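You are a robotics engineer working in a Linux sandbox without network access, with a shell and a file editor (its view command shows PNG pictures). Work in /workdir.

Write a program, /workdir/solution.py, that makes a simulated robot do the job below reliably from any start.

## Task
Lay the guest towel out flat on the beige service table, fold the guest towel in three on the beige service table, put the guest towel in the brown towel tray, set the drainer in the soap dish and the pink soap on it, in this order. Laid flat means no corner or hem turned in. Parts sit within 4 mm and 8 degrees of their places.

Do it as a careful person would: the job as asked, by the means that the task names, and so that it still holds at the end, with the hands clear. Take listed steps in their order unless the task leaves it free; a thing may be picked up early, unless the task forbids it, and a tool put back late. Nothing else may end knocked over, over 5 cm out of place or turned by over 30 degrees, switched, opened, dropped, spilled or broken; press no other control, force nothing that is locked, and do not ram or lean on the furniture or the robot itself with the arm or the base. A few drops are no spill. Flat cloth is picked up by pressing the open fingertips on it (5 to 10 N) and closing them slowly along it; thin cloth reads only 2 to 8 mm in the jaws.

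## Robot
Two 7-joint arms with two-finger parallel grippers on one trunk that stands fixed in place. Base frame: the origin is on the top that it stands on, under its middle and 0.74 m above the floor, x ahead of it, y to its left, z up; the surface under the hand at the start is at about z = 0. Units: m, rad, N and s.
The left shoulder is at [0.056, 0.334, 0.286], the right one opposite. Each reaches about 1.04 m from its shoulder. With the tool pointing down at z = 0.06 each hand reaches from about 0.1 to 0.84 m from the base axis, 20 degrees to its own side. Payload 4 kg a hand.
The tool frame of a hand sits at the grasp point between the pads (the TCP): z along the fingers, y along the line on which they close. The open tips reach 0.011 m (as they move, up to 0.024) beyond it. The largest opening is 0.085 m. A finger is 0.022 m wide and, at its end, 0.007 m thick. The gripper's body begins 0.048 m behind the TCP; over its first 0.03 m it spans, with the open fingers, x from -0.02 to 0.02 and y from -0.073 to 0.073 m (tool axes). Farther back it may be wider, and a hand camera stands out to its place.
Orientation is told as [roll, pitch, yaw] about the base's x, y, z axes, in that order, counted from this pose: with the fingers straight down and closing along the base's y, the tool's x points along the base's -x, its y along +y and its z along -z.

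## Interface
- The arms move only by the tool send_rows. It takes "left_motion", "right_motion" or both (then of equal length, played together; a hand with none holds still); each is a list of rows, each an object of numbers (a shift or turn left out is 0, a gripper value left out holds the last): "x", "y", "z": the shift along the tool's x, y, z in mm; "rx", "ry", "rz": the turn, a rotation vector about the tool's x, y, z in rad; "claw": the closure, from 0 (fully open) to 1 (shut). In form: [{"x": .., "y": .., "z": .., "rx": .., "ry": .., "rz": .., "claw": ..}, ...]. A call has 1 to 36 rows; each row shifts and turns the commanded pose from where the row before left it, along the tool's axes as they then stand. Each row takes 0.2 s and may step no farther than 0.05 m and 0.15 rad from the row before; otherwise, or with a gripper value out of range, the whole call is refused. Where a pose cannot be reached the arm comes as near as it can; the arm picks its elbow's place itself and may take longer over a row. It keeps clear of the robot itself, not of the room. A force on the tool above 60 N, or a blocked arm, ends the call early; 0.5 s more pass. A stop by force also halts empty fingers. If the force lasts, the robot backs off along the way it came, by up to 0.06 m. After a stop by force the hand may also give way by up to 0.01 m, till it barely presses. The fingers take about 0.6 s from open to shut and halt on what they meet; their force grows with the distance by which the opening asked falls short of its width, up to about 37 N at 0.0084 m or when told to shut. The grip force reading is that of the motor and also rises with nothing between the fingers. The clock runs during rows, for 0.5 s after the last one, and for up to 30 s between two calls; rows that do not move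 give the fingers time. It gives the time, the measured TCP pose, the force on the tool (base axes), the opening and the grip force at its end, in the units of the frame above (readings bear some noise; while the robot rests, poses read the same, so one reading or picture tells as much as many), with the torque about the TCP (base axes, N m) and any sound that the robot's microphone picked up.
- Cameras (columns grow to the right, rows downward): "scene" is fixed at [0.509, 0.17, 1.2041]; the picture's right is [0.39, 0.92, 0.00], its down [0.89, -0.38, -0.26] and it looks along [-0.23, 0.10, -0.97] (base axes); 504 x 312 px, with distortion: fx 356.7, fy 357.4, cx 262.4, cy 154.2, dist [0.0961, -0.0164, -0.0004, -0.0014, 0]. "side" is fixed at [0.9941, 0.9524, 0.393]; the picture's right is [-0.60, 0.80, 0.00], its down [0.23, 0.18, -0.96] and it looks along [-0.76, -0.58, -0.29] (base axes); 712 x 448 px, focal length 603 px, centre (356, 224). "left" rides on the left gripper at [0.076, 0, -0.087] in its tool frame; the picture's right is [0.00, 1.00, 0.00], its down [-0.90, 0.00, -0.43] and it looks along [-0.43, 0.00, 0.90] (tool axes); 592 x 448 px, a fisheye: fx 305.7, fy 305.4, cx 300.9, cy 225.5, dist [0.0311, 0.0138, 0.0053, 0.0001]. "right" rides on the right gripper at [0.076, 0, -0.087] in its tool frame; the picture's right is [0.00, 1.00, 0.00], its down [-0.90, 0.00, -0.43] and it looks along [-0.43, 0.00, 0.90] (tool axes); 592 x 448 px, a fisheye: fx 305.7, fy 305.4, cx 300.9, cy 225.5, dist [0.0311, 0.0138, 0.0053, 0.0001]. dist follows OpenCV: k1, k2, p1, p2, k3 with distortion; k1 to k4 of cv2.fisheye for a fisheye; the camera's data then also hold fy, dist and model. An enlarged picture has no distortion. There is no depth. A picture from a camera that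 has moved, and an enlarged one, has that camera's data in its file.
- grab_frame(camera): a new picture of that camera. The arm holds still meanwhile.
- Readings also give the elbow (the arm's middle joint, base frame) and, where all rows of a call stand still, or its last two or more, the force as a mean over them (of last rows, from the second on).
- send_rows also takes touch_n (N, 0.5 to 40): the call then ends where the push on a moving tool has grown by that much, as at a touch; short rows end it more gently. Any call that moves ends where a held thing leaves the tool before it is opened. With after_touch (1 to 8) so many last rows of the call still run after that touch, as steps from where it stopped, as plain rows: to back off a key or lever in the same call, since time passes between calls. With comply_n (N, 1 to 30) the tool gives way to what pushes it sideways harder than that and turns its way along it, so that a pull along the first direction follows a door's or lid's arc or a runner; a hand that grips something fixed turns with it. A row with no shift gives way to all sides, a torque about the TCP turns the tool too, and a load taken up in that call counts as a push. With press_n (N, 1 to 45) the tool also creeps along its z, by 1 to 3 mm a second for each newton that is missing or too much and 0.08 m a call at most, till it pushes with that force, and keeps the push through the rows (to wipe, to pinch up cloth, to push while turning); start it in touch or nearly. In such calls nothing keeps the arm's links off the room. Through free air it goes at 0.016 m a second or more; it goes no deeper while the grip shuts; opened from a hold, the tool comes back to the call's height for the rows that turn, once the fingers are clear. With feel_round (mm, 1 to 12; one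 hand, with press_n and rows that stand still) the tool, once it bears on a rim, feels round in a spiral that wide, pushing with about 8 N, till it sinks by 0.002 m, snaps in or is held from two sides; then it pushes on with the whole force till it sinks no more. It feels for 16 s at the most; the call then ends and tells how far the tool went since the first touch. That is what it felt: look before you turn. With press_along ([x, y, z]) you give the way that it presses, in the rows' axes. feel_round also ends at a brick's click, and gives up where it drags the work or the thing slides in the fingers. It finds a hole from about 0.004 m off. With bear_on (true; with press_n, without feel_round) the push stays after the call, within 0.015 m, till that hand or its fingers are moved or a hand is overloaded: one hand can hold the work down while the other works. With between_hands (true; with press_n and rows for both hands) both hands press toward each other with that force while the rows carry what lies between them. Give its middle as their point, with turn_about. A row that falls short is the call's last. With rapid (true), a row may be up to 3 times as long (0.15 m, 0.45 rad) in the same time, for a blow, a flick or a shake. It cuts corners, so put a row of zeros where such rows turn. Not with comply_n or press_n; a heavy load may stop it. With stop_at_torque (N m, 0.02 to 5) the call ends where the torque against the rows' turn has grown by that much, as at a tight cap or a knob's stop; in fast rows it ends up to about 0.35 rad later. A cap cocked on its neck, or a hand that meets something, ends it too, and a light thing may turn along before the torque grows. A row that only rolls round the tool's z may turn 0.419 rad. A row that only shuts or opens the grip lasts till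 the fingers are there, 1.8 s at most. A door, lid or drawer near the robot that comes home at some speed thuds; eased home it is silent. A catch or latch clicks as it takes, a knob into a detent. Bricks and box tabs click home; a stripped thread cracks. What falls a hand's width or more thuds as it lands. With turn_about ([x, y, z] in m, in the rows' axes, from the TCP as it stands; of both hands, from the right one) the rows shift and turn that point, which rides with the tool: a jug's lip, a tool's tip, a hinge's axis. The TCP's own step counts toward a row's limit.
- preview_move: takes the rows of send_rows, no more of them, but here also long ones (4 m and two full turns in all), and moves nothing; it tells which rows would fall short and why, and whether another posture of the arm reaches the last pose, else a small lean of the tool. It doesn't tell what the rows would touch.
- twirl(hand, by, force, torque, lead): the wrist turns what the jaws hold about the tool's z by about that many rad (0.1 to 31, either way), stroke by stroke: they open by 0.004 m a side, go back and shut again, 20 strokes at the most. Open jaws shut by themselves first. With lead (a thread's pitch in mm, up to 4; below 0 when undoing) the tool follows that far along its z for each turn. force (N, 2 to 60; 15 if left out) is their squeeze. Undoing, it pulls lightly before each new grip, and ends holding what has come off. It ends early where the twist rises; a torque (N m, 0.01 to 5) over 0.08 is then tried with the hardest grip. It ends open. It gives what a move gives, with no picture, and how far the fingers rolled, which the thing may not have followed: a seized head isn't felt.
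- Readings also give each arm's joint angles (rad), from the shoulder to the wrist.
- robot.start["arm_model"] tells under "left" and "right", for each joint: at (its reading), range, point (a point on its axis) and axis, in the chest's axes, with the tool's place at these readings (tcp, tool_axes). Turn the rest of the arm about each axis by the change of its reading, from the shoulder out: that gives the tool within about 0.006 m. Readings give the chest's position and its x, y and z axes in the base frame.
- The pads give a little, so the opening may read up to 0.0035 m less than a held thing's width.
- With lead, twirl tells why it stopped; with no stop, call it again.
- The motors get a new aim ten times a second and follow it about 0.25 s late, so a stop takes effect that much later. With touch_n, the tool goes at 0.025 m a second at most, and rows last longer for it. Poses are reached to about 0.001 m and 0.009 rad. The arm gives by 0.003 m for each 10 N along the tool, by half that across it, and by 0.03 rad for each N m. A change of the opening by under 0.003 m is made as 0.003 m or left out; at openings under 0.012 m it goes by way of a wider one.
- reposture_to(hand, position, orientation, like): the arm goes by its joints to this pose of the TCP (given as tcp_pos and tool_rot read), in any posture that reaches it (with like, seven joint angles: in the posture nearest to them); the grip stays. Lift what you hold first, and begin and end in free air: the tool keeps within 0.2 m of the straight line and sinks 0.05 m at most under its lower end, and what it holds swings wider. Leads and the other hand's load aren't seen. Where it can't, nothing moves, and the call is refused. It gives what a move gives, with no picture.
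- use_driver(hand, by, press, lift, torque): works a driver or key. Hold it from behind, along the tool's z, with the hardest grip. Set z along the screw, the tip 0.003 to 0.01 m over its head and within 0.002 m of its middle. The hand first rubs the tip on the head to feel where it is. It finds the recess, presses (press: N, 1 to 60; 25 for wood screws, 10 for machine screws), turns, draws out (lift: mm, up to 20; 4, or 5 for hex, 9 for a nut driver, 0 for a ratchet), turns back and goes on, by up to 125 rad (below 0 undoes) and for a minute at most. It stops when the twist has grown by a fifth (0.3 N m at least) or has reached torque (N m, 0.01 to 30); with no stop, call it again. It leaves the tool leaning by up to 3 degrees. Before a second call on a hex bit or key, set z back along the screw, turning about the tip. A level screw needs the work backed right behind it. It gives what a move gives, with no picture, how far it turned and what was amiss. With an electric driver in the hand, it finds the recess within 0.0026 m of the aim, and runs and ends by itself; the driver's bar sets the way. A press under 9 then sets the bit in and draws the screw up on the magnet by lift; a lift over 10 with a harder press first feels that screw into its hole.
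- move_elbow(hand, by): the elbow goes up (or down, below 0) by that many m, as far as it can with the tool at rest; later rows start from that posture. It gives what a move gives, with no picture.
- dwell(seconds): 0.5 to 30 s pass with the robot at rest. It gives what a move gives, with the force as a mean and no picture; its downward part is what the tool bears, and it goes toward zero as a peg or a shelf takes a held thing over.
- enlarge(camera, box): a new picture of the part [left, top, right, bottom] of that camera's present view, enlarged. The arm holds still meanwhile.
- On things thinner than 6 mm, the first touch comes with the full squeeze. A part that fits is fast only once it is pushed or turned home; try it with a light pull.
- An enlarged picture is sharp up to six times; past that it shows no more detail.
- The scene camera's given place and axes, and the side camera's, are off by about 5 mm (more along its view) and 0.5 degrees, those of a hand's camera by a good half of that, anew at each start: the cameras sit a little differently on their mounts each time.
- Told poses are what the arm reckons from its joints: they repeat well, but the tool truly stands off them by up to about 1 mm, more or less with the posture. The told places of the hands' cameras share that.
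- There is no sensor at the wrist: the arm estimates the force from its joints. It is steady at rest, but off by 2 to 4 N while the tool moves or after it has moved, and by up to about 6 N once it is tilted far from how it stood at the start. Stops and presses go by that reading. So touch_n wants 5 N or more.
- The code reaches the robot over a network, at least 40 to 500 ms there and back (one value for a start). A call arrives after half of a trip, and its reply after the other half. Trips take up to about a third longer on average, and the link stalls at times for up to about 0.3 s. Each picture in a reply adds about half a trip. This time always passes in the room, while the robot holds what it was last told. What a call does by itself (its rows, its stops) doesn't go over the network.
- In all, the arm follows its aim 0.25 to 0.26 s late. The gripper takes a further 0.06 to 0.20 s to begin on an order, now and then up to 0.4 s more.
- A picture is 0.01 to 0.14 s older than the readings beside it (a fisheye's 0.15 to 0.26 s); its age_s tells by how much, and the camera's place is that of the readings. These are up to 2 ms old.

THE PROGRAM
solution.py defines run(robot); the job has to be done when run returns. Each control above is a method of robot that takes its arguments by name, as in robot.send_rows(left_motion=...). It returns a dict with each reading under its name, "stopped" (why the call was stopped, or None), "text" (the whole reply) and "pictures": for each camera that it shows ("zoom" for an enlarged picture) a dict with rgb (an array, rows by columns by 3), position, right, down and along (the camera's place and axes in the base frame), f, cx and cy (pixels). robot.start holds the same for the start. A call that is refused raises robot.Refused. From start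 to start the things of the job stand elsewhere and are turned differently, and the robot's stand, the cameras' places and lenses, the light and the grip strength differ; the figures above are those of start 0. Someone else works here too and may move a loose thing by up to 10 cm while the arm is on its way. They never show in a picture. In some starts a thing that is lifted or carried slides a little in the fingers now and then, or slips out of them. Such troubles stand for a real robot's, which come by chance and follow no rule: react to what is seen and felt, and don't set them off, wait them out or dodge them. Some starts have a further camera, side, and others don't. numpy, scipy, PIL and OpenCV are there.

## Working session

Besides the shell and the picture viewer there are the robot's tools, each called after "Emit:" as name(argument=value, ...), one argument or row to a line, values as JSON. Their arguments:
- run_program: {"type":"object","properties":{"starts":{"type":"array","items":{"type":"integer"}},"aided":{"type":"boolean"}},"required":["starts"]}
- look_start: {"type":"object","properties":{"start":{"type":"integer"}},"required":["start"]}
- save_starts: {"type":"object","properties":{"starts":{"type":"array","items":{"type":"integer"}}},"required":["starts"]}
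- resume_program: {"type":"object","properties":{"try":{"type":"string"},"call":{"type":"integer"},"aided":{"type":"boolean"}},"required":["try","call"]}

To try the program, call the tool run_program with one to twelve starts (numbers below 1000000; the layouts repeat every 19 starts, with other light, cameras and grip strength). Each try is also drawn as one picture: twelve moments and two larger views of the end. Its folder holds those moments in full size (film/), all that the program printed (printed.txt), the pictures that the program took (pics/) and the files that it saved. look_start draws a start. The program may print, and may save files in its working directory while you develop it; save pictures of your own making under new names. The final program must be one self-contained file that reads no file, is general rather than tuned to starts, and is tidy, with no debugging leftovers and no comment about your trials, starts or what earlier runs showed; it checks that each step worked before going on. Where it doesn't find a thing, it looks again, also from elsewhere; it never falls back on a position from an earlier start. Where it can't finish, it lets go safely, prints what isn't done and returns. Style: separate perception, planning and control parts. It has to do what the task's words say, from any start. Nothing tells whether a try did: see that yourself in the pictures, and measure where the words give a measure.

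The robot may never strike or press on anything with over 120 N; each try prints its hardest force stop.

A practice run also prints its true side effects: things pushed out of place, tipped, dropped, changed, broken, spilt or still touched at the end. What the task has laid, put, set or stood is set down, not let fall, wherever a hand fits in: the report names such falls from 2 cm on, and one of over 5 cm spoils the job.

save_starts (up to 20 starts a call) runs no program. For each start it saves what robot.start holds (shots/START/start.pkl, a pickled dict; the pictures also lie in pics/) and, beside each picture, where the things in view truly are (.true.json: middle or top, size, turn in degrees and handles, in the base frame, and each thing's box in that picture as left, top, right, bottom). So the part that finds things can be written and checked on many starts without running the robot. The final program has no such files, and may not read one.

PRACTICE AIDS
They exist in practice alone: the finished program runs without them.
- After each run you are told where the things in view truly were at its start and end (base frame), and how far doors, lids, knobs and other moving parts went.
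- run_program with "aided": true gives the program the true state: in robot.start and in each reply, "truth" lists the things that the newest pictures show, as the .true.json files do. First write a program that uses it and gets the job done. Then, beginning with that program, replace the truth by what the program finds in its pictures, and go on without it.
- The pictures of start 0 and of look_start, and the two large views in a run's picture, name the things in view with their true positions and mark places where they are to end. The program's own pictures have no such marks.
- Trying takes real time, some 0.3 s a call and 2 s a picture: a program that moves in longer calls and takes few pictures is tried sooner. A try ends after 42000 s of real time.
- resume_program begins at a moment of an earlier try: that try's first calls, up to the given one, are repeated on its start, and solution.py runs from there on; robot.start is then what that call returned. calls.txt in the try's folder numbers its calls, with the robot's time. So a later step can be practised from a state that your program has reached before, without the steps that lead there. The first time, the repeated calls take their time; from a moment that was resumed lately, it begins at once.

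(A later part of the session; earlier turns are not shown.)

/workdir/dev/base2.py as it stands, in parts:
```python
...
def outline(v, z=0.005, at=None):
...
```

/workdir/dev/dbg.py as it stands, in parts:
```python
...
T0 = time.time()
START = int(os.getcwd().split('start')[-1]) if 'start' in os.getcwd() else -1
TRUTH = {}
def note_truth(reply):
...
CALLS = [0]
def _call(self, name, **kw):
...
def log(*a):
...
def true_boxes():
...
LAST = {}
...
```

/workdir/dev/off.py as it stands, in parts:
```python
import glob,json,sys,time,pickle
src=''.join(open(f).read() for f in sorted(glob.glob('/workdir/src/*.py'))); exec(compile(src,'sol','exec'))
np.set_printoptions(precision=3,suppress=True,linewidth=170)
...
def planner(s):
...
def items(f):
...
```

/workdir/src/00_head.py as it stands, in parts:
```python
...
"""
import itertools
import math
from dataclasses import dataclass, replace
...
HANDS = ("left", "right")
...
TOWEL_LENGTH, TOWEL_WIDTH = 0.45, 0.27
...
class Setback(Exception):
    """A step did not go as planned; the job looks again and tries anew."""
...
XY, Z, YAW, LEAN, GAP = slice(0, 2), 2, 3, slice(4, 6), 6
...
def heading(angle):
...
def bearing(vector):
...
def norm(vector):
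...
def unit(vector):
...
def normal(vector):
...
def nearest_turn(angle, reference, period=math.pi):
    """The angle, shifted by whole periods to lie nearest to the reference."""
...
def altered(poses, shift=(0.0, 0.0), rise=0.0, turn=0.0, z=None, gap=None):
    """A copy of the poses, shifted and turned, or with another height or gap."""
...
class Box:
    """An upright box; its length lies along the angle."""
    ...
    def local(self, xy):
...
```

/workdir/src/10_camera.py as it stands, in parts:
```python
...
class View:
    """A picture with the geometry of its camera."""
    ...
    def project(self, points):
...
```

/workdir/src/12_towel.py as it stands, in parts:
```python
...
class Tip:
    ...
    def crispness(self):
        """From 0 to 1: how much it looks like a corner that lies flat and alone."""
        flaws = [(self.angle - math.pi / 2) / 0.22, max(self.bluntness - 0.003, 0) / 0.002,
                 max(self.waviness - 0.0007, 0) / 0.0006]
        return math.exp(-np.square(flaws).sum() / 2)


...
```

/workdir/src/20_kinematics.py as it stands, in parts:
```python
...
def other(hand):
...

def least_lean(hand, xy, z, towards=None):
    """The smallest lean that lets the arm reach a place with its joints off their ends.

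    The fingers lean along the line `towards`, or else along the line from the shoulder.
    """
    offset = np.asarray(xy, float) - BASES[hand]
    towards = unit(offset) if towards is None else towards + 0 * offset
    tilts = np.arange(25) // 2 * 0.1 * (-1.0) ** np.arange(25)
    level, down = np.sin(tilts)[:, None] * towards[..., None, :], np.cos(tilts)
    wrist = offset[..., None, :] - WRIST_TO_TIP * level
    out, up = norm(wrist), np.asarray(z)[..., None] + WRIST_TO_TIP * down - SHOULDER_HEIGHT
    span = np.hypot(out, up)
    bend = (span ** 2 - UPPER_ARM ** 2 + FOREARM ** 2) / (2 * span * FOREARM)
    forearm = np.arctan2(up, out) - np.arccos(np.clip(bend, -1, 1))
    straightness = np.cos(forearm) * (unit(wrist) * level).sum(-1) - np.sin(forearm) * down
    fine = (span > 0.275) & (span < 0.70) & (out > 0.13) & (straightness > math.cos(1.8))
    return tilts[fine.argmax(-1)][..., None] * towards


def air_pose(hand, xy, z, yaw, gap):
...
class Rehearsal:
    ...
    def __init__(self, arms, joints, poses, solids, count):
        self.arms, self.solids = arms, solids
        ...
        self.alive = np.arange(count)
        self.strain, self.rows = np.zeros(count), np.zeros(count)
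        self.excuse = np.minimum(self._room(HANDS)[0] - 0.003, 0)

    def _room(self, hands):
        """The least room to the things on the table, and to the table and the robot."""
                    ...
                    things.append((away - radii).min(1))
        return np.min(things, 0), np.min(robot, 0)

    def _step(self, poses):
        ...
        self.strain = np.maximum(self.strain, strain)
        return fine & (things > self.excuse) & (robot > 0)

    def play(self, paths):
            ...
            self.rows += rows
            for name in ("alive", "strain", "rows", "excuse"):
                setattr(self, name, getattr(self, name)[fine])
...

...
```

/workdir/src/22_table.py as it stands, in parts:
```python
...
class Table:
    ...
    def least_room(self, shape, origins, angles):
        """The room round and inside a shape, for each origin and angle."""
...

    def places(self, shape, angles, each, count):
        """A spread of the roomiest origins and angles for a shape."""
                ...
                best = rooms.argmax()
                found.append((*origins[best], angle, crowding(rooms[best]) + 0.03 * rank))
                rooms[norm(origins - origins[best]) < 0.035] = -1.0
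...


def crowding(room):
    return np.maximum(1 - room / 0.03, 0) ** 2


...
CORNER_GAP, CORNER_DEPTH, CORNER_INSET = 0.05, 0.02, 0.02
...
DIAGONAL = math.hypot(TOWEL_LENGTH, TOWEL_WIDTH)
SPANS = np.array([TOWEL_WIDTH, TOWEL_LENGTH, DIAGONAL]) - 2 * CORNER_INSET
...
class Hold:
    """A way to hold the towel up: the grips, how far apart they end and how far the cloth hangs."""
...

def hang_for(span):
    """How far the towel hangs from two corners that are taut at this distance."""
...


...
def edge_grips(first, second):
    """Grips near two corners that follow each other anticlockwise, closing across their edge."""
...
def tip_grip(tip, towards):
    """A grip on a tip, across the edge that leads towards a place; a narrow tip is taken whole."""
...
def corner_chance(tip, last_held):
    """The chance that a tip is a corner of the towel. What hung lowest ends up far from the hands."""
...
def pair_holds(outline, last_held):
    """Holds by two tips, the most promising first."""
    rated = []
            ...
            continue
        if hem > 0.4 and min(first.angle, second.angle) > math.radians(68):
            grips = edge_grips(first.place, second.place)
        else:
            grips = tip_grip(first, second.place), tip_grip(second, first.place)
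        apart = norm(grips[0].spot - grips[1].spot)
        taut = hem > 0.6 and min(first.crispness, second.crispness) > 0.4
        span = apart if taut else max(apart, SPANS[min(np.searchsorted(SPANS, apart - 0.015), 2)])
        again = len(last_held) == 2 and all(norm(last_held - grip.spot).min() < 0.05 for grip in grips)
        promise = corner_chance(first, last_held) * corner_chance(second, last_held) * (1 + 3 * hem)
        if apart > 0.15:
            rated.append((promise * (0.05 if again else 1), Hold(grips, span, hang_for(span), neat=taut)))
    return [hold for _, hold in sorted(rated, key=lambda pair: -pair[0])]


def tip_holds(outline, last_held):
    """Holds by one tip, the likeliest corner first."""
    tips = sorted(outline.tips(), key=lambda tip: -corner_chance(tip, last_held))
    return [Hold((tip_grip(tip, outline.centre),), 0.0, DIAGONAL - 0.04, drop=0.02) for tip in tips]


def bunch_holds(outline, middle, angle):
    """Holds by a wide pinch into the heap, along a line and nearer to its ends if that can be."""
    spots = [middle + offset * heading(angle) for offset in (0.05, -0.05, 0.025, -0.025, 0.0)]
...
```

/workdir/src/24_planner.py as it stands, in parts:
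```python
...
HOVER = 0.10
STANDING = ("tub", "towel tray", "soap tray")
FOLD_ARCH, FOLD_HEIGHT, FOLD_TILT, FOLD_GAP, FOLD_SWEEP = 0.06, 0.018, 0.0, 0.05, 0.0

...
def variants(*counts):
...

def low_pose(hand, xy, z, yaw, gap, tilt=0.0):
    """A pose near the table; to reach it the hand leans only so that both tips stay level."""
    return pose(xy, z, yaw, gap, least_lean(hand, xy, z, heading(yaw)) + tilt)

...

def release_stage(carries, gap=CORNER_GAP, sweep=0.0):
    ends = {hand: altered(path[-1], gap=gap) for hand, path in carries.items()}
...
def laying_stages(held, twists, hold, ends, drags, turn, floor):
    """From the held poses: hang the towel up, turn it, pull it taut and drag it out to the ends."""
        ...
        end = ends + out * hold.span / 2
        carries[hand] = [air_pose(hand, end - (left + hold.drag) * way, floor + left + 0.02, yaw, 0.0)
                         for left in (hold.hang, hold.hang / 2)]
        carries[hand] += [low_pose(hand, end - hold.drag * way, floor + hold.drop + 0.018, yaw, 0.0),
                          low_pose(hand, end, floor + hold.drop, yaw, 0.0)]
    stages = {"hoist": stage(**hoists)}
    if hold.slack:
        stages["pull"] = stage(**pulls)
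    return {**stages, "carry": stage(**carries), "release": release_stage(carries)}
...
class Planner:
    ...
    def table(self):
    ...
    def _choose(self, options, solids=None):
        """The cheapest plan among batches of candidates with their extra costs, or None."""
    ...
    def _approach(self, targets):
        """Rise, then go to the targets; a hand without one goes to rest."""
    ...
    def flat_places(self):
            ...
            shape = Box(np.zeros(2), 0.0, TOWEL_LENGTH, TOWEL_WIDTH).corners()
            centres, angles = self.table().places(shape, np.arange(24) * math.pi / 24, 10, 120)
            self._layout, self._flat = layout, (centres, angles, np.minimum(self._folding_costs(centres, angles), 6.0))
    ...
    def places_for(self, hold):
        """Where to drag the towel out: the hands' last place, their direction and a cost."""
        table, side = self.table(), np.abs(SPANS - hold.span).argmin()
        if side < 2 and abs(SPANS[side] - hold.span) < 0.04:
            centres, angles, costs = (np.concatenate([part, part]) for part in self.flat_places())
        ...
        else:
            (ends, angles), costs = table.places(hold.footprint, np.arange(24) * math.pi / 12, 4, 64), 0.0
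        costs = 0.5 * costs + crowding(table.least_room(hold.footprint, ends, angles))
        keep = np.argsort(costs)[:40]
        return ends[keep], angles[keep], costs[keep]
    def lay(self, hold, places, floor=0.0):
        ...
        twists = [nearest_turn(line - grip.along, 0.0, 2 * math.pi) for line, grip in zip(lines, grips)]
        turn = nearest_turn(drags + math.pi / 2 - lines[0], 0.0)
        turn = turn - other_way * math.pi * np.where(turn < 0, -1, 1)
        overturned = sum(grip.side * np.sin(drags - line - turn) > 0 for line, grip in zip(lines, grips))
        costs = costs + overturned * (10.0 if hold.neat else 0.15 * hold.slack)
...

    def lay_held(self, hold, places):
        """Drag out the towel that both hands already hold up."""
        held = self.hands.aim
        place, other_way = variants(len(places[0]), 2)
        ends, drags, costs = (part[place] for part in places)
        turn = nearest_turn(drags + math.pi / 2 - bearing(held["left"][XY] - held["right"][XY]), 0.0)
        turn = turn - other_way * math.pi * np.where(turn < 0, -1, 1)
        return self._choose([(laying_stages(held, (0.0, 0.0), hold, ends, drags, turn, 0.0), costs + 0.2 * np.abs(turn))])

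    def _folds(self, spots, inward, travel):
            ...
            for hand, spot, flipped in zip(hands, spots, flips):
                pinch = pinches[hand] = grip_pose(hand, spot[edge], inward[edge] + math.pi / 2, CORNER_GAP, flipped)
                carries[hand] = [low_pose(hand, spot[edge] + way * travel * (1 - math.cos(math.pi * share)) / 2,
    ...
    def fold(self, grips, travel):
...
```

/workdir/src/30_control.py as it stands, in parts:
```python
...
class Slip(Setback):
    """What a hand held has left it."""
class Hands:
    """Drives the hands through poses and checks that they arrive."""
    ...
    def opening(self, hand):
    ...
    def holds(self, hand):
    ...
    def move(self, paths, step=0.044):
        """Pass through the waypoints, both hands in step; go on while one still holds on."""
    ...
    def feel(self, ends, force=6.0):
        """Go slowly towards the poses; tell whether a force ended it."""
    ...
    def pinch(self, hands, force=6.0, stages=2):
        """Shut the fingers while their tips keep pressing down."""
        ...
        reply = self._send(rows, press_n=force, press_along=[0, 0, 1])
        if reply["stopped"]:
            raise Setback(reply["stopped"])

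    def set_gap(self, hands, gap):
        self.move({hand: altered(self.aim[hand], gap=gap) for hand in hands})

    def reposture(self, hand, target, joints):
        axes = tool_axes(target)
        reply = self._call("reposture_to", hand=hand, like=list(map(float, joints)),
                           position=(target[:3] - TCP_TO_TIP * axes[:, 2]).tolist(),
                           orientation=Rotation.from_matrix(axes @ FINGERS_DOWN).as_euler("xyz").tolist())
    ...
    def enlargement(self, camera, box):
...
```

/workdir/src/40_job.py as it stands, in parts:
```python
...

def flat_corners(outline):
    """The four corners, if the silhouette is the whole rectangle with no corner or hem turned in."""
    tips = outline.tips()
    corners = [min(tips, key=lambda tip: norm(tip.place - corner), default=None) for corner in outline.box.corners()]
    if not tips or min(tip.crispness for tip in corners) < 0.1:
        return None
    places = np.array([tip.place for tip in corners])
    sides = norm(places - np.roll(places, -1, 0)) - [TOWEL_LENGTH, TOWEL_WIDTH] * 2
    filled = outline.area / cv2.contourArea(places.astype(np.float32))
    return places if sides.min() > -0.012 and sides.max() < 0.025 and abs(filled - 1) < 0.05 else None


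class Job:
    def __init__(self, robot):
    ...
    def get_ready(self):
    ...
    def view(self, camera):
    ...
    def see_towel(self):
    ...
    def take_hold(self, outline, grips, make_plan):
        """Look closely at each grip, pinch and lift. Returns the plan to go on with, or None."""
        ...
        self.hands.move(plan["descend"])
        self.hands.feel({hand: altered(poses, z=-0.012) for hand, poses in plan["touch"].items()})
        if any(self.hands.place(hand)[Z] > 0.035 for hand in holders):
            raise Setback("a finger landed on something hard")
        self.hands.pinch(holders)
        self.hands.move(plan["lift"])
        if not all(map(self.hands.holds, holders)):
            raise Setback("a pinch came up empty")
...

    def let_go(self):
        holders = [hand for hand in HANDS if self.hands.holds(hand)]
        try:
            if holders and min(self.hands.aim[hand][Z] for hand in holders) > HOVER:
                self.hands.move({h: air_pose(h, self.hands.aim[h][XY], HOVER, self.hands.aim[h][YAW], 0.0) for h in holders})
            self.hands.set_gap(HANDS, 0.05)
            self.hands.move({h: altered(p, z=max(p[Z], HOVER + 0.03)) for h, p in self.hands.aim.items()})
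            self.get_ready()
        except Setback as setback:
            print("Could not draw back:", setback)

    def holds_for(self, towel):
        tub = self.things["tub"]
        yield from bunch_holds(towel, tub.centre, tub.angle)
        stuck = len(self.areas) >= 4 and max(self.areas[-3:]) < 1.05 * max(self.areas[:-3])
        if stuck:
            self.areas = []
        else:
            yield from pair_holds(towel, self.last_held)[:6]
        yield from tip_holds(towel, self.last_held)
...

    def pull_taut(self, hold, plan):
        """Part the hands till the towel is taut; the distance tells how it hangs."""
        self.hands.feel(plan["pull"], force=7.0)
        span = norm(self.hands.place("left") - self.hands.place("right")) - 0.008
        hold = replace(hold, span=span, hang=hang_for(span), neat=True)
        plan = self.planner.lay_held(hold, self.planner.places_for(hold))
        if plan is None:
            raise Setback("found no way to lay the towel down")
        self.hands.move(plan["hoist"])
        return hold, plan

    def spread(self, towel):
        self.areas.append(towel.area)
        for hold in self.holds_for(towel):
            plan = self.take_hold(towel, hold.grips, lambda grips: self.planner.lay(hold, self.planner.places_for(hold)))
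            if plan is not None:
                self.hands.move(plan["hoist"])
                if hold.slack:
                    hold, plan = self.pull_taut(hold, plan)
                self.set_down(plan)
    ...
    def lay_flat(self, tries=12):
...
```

```bash
cd /workdir; python3 - <<'E'
def sub(p,*pairs):
    p='/workdir/src/'+p; s=open(p).read()
    for a,b in pairs:
        assert a in s,(p,a); s=s.replace(a,b)
    open(p,'w').write(s)
sub('20_kinematics.py',
('''def least_lean(hand, xy, z, towards=None):
    """The smallest lean that lets the arm reach a place with its joints off their ends.

    The fingers lean along the line `towards`, or else along the line from the shoulder.
    """''','''def least_lean(hand, xy, z, towards=None, tilt=np.zeros(2)):
    """The lean nearest to a tilt that lets the arm reach a place with its joints off their ends.

    The fingers lean along the line `towards`, or else along the line from the shoulder.
    """'''),
('''    tilts = np.arange(25) // 2 * 0.1 * (-1.0) ** np.arange(25)
    level, down = np.sin(tilts)[:, None] * towards[..., None, :], np.cos(tilts)
''','''    steps = np.arange(1, 24) // 2 * 0.1 * (-1.0) ** np.arange(23)
    leans = tilt[..., None, :] + steps[:, None] * towards[..., None, :]
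    level, down = np.sin(norm(leans))[..., None] * unit(leans), np.cos(norm(leans))
'''),
("    return tilts[fine.argmax(-1)][..., None] * towards","    return tilt + steps[fine.argmax(-1)][..., None] * towards"),
("        self.excuse = np.minimum(self._room(HANDS)[0] - 0.003, 0)\n","        self.least_room = np.minimum(self._room(HANDS).min(1) - 0.003, 0)\n"),
("        return np.min(things, 0), np.min(robot, 0)","        return np.array([np.min(things, 0), np.min(robot, 0)])"),
("return fine & (things > self.excuse) & (robot > 0)","return fine & (things > self.least_room[0]) & (robot > self.least_room[1])"),
('''("alive", "strain", "rows", "excuse")''','''("alive", "strain", "rows")'''))
sub('22_table.py',
("    def places(self, shape, angles, each, count):","    def places(self, shape, angles, each, count, wanted):"),
("crowding(rooms[best]) + 0.03 * rank","crowding(rooms[best], wanted) + 0.03 * rank"),
("def crowding(room):\n    return np.maximum(1 - room / 0.03, 0) ** 2","def crowding(room, wanted):\n    return np.maximum(1 - room / wanted, 0) ** 2 + np.maximum(-room / 0.02, 0) ** 2"),
('''        if hem > 0.4 and min(first.angle, second.angle) > math.radians(68):
            grips = edge_grips(first.place, second.place)
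        else:
            grips = tip_grip(first, second.place), tip_grip(second, first.place)
        apart = norm(grips[0].spot - grips[1].spot)
        taut = hem > 0.6 and min(first.crispness, second.crispness) > 0.4
        span = apart if taut else max(apart, SPANS[min(np.searchsorted(SPANS, apart - 0.015), 2)])
        again = len(last_held) == 2 and all(norm(last_held - grip.spot).min() < 0.05 for grip in grips)
        promise = corner_chance(first, last_held) * corner_chance(second, last_held) * (1 + 3 * hem)
        if apart > 0.15:
            rated.append((promise * (0.05 if again else 1), Hold(grips, span, hang_for(span), neat=taut)))
''','''        if hem > 0.4 and min(first.angle, second.angle) > math.radians(68):
            grips = edge_grips(first.place, second.place)
        else:
            grips = tip_grip(first, second.place), tip_grip(second, first.place)
        apart = norm(grips[0].spot - grips[1].spot)
        if apart < 0.15:
            continue
        promise = corner_chance(first, last_held) * corner_chance(second, last_held) * (1 + 3 * hem)
        if len(last_held) == 2 and all(norm(last_held - grip.spot).min() < 0.05 for grip in grips):
            promise *= 0.1
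        if apart > SPANS[1] + 0.02:
            promise *= 0.7 if outline.area < 0.6 * TOWEL_LENGTH * TOWEL_WIDTH else 0.02
        span = max(apart, SPANS[min(np.searchsorted(SPANS, apart - 0.015), 2)])
        if hem > 0.7 and min(first.crispness, second.crispness) > 0.4:
            rated.append((promise, Hold(grips, apart, hang_for(apart), neat=True)))
        else:
            rated.append((promise, Hold(grips, span, hang_for(span))))
        for turns in ((1, 0), (0, 1), (1, 1)):
            crosswise = tuple(replace(grip, along=grip.along + turn * (grip.side or 1) * math.pi / 2, side=0)
                              for grip, turn in zip(grips, turns))
            rated.append((0.6 * promise, Hold(crosswise, span, hang_for(span))))
'''),
('''    return [Hold((tip_grip(tip, outline.centre),), 0.0, DIAGONAL - 0.04, drop=0.02) for tip in tips]''',
 '''    return [replace(ONE_HANDED, grips=(tip_grip(tip, outline.centre),)) for tip in tips]'''),
('''def hang_for(span):''','''ONE_HANDED = Hold((), 0.0, DIAGONAL - 0.05, drop=0.02)


def hang_for(span):'''))
sub('12_towel.py',("max(self.bluntness - 0.003, 0) / 0.002,\n                 max(self.waviness - 0.0007, 0) / 0.0006]","max(self.bluntness - 0.004, 0) / 0.002,\n                 max(self.waviness - 0.0008, 0) / 0.0006]"))
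sub('24_planner.py',
("def low_pose(hand, xy, z, yaw, gap, tilt=0.0):","def low_pose(hand, xy, z, yaw, gap, tilt=np.zeros(2)):"),
("least_lean(hand, xy, z, heading(yaw)) + tilt)","least_lean(hand, xy, z, heading(yaw), tilt))"),
('''        carries[hand] = [air_pose(hand, end - (left + hold.drag) * way, floor + left + 0.02, yaw, 0.0)
                         for left in (hold.hang, hold.hang / 2)]
        carries[hand] += [low_pose(hand, end - hold.drag * way, floor + hold.drop + 0.018, yaw, 0.0),
''','''        carries[hand] = [air_pose(hand, end - ((1 - along) * hold.hang + hold.drag) * way,
                                  floor + up * hold.hang + 0.025, yaw, 0.0) for along, up in LAYING_ARC]
        carries[hand] += [low_pose(hand, end - hold.drag * way, floor + hold.drop + 0.03, yaw, 0.0),
'''),
("STANDING =","LAYING_ARC = (0.0, 1.0), (0.25, 0.88), (0.5, 0.68), (0.8, 0.36)\nSTANDING ="),
("np.arange(24) * math.pi / 24, 10, 120)","np.arange(24) * math.pi / 24, 10, 120, 0.03)"),
('''        table, side = self.table(), np.abs(SPANS - hold.span).argmin()
''','''        table, side, wanted = self.table(), np.abs(SPANS - hold.span).argmin(), 0.03
'''),
('''            (ends, angles), costs = table.places(hold.footprint, np.arange(24) * math.pi / 12, 4, 64), 0.0
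        costs = 0.5 * costs + crowding(table.least_room(hold.footprint, ends, angles))
''','''            wanted, costs = 0.08, 0.0
            ends, angles = table.places(hold.footprint, np.arange(24) * math.pi / 12, 4, 64, wanted)
        costs = 0.5 * costs + wanted / 0.03 * crowding(table.least_room(hold.footprint, ends, angles), wanted)
'''),
('''    def lay_held(self, hold, places):
        """Drag out the towel that both hands already hold up."""
        held = self.hands.aim
        place, other_way = variants(len(places[0]), 2)
        ends, drags, costs = (part[place] for part in places)
        turn = nearest_turn(drags + math.pi / 2 - bearing(held["left"][XY] - held["right"][XY]), 0.0)
        turn = turn - other_way * math.pi * np.where(turn < 0, -1, 1)
        return self._choose([(laying_stages(held, (0.0, 0.0), hold, ends, drags, turn, 0.0), costs + 0.2 * np.abs(turn))])
''','''    def lay_held(self, holders, hold, places):
        """Drag out the towel that these hands already hold up."""
        aim = self.hands.aim
        place, other_way = variants(len(places[0]), 2)
        ends, drags, costs = (part[place] for part in places)
        line = bearing(aim["left"][XY] - aim["right"][XY]) if hold.span else aim[holders[0]][YAW]
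        turn = turn_across(drags, line, other_way)
        stages = laying_stages({hand: aim[hand] for hand in holders}, (0.0, 0.0), hold, ends, drags, turn, 0.0)
        stages = {"approach": self._approach({hand: aim[hand] for hand in holders}), **stages}
        return self._choose([(stages, costs + 0.2 * np.abs(turn))])
'''),
('''        turn = nearest_turn(drags + math.pi / 2 - lines[0], 0.0)
        turn = turn - other_way * math.pi * np.where(turn < 0, -1, 1)
''','''        turn = turn_across(drags, lines[0], other_way)
'''),
('''def release_stage(''','''def turn_across(drags, line, other_way):
    """The turn that sets a line across the drag, the short way round or the other."""
    turn = nearest_turn(drags + math.pi / 2 - line, 0.0)
    return turn - other_way * math.pi * np.where(turn < 0, -1, 1)


def release_stage('''),
("inward[edge] + math.pi / 2, CORNER_GAP, flipped)","inward[edge] + math.pi / 2, FOLD_PINCH, flipped)"),
("FOLD_GAP, FOLD_SWEEP = 0.06, 0.018, 0.0, 0.05, 0.0","FOLD_GAP, FOLD_SWEEP, FOLD_PINCH = 0.06, 0.018, 0.0, 0.05, 0.0, 0.05"))
sub('30_control.py',
('''        if reply["stopped"]:
            raise Setback(reply["stopped"])

    def set_gap''','''        if reply["stopped"]:
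            raise Setback(reply["stopped"])

    def tighten(self, hands):
        """Tell the fingers to shut once more where they have halted with a weak grip."""
        weak = {hand + "_motion": [{"claw": 1.0}] for hand in hands if self.reading[hand + "_grasp_force"] < 13}
        if weak:
            self._call("send_rows", **weak)

    def set_gap'''))
s=open('/workdir/src/40_job.py').read()
a=s.index('def flat_corners'); b=s.index('class Job')
s=s[:a]+'''def flat_corners(outline):
    """The four corners, if the silhouette is the whole rectangle with no corner or hem turned in."""
    tips = outline.tips()
    if len(tips) < 4 or outline.area < 0.96 * TOWEL_LENGTH * TOWEL_WIDTH:
        return None
    corners = [min(tips, key=lambda tip: norm(tip.place - corner)) for corner in outline.box.corners()]
    places = np.array([tip.place for tip in corners])
    sides = norm(places - np.roll(places, -1, 0)) / ([TOWEL_LENGTH, TOWEL_WIDTH] * 2)
    crisp = all(abs(tip.angle - math.pi / 2) < 0.25 and tip.bluntness < 0.0065 for tip in corners)
    return places if crisp and 0.963 < sides.min() and sides.max() < 1.08 else None


'''+s[b:]
a=s.index('    def let_go'); b=s.index('    def holds_for')
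s=s[:a]+'''    def let_go(self):
        """Set down what is held as well as can be, open the hands and bring them to rest."""
        hands = self.hands

        def lower():
            holders = [hand for hand in HANDS if hands.holds(hand) and hands.aim[hand][Z] > HOVER]
            if holders:
                hands.move({h: air_pose(h, hands.aim[h][XY], HOVER, hands.aim[h][YAW], 0.0) for h in holders})

        def rise():
            hands.move({h: altered(p, z=max(p[Z], HOVER + 0.03)) for h, p in hands.aim.items()})

        for step in (lower, lambda: hands.set_gap(HANDS, 0.05), rise, self.get_ready):
            with contextlib.suppress(Setback):
                step()

'''+s[b:]
a=s.index('    def pull_taut'); b=s.index('    def spread')
s=s[:a]+'''    def pull_taut(self, hold, plan):
        """Part the hands till the towel is taut; the distance tells how it hangs."""
        if all(map(self.hands.holds, HANDS)):
            self.hands.feel(plan["pull"], force=7.0)
        holders = [hand for hand in HANDS if self.hands.holds(hand)]
        if not holders:
            raise Slip("the towel slipped out of the fingers")
        taut = norm(self.hands.place("left") - self.hands.place("right")) - 0.006
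        for span in (taut, min(taut, hold.span)):
            hold = Hold((), span, hang_for(span), neat=True) if len(holders) == 2 else ONE_HANDED
            plan = self.planner.lay_held(holders, hold, self.planner.places_for(hold))
            if plan is not None:
                if len(holders) == 1:
                    self.hands.move(plan["approach"])
                self.hands.move(plan["hoist"])
                return hold, plan
        raise Setback("found no way to lay the towel down")

'''+s[b:]
s=s.replace('''        self.hands.feel({hand: altered(poses, z=-0.012) for hand, poses in plan["touch"].items()})
''','''        for hand in holders:
            self.hands.feel({hand: altered(plan["touch"][hand], z=-0.012)})
''')
s=s.replace('''        self.hands.pinch(holders)
''','''        self.hands.pinch(holders)
        self.hands.tighten(holders)
''')
s=s.replace("pair_holds(towel, self.last_held)[:6]","pair_holds(towel, self.last_held)[:14]")
s=s.replace("                if hold.slack:\n","                if hold.slack or not all(map(self.hands.holds, plan[\"hoist\"])):\n")
open('/workdir/src/40_job.py','w').write(s)
sub('00_head.py',("import itertools\n","import contextlib\nimport itertools\n"))
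E
cat >> dev/dbg.py <<'E'
_tight0 = Hands.tighten
def _tight(self, hands):
    c = CALLS[0]; t = self.reading['t']; _tight0(self, hands)
    if CALLS[0] > c: log('     tighten dt', round(self.reading['t']-t,1), [(self.opening(h), self.reading[h+'_grasp_force']) for h in hands])
Hands.tighten = _tight
def side_shot(job, point, name, r=0.06):
    if 'side' not in job.hands.robot.start['pictures']: return
    px = View(job.hands.robot.start['pictures']['side']).project(np.asarray(point)); w = 36
    try: p = job.hands.enlargement('side', np.clip(np.r_[px-[w,0.7*w], px+[w,0.7*w]], 0, [711,447,711,447]))
    except Setback: return
    cv2.imwrite(name+'.jpg', cv2.resize(np.asarray(p['rgb'])[..., ::-1], (360, 252), interpolation=cv2.INTER_AREA))
def end_corners(o, angle):
    """corners of the end from which `angle` points into the towel, anticlockwise"""
    a = nearest_turn(o.box.angle, angle, math.pi/2); way = heading(a); u, v = o.points @ way, o.points @ normal(way)
    lo, hi = np.percentile(u, [3, 97]); want = [lo*way + s*normal(way) for s in (v.max(), v.min())]
    tips = o.tips(); P = [min((t.place for t in tips), key=lambda p: norm(p-w)) for w in want]
    return [p if norm(p-w) < 0.03 else w for p, w in zip(P, want)], hi-lo
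E
cat > dev/r3.py <<'E'
# pinch gap, depth, tilt, release gap, height, sweep
VAR = [(.05,.02,.5,.025,.022,.03),(.05,.02,.25,.04,.028,.03),(.05,.02,0,.06,.04,.03),(.04,.01,0,.05,.02,.02),(.04,.01,.3,.03,.022,.03),(.034,.006,0,.05,.02,.02)]
def do_fold(job, o, angle, reach, v, extra=0.0):
    global FOLD_PINCH, FOLD_HEIGHT, FOLD_TILT, FOLD_GAP, FOLD_SWEEP
    old = FOLD_PINCH, FOLD_TILT, FOLD_GAP, FOLD_HEIGHT, FOLD_SWEEP
    FOLD_PINCH, depth, FOLD_TILT, FOLD_GAP, FOLD_HEIGHT, FOLD_SWEEP = VAR[v]; FOLD_HEIGHT += extra
    try:
        (a, b), length = end_corners(o, angle); al = unit(b-a); g = depth+FOLD_PINCH/2
        grips = tuple(replace(x, spot=x.spot+(depth-CORNER_DEPTH)*normal(al), gap=FOLD_PINCH) for x in edge_grips(a, b))
        E = reach(length); before = LAST['C']
        plan = job.take_hold(o, grips, lambda _: job.planner.fold(grips, E-2*g))
        if plan is None: return None
        job.hands.move(plan['carry']); P = job.hands.place('left'); tag = f"side_{v}_{CALLS[0]:03d}"
        side_shot(job, P, tag+'a'); job.hands.move({h: p[0] for h, p in plan['release'].items()}); side_shot(job, P, tag+'b')
        job.hands.move({h: p[1:] for h, p in plan['release'].items()}); side_shot(job, P, tag+'c')
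    finally:
        FOLD_PINCH, FOLD_TILT, FOLD_GAP, FOLD_HEIGHT, FOLD_SWEEP = old
    o2 = job.see_towel(); F = Box((a+b)/2, bearing(normal(al)), 1, 1); B = F.local(before); A = F.local(LAST['C']); k = np.argsort(B[:,0])
    shift = (A-B)[k[2:], 0].mean(); sil = np.percentile(F.local(o2.points)[:,0],[3,97])
    log(f'  FOLD v{v} {"2nd" if extra else "1st"} dir {al[1]:.1f} E {E:.3f} err', ((A[k[:2],0]-shift-E)*1e3).round(), 'side', ((A-B)[k[:2],1]*1e3).round(), 'z', LAST['C'][k[:2],2], f'shift {shift:.3f} len {sil[1]-sil[0]:.3f} top', TRUTH['guest towel']['top_z'], 'lean', [norm(p[-1][LEAN]).round(1).item() for p in plan['carry'].values()])
    job.last_held = np.array([a, b]) + 0.13*normal(al)
    return o2
def run(robot):
    note_truth(robot.start)
    job = Job(robot); job.get_ready(); job.view('scene'); job.things.update(true_boxes())
    job.towel_region = job.things['tub']; i = STARTS.index(START); n = 0
    while time.time()-T0 < 3300:
        n0 = LAST.get('n', -1); o = job.lay_flat(7); print('flat', o is not None, LAST['n']-n0-1, CALLS[0], end='; ')
        if o is None: break
        try:
            angle = nearest_turn(o.box.angle, 0.0); v = (i+n) % 6; n += 1
            if VAR[v][2] == 0 and n % 2: angle += math.pi
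            o1 = do_fold(job, o, angle, lambda l: 0.29, v) or do_fold(job, o, angle+math.pi, lambda l: 0.29, v)
            if o1 is None: break
        except Setback as e:
            print('setback', v, e); job.let_go()
STARTS = [1,2,3,4,5,6,8,11,12,13,15,17]
E
./build.sh dev/dbg.py dev/r3.py; python3 dev/t5.py 2>&1 | sed 's/np.float64//g; s/np.//g' | head -3
```

```text
1367 solution.py
```

```bash
cd /workdir && ls . src dev tools runs | head -150 && wc -l src/* dev/* && cat build.sh
```

```text
.:
__pycache__
build.sh
dev
pics
runs
shots
solution.py
src
start0
tools
view

dev:
base.py
base2.py
dbg.py
e1.py
e2.py
e3.py
e4.py
e5.py
e6.py
e7.py
e8.py
kin.py
off.py
r1.py
r2.py
r3.py
t1.py
t2.py
t3.py
t4.py
t5.py
t6.py
t7.py
t8.py
t9.py

runs:
002_start1
003_start1
004_start1
005_start1
006_start1
007_start1
008_start1
008_start2
009_start1
009_start16
009_start3
009_start7
010_start1
010_start2
010_start3
010_start7
011_start1
011_start10
011_start11
011_start12
011_start13
011_start14
011_start15
011_start2
011_start3
011_start4
011_start6
011_start7
012_start1
012_start14
012_start18
012_start2
012_start5
012_start7
013_start1
013_start10
013_start12
013_start14
013_start16
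013_start18
013_start2
013_start3
013_start4
013_start5
013_start7
013_start9

src:
00_head.py
10_camera.py
12_towel.py
20_kinematics.py
22_table.py
24_planner.py
30_control.py
40_job.py

tools:
mont.py
pics.py
top.py
tops.py
   156 src/00_head.py
    64 src/10_camera.py
   119 src/12_towel.py
   190 src/20_kinematics.py
   179 src/22_table.py
   229 src/24_planner.py
   142 src/30_control.py
   150 src/40_job.py
    98 dev/base.py
    96 dev/base2.py
   101 dev/dbg.py
    15 dev/e1.py
    16 dev/e2.py
     6 dev/e3.py
    11 dev/e4.py
     7 dev/e5.py
    28 dev/e6.py
    20 dev/e7.py
    21 dev/e8.py
    34 dev/kin.py
    42 dev/off.py
     5 dev/r1.py
    43 dev/r2.py
    37 dev/r3.py
    19 dev/t1.py
    32 dev/t2.py
    20 dev/t3.py
    17 dev/t4.py
    19 dev/t5.py
    16 dev/t6.py
     8 dev/t7.py
    10 dev/t8.py
    14 dev/t9.py
  1964 total
#!/bin/bash
cd /workdir; cat src/*.py "$@" > solution.py; python3 -m py_compile solution.py && wc -l solution.py
```

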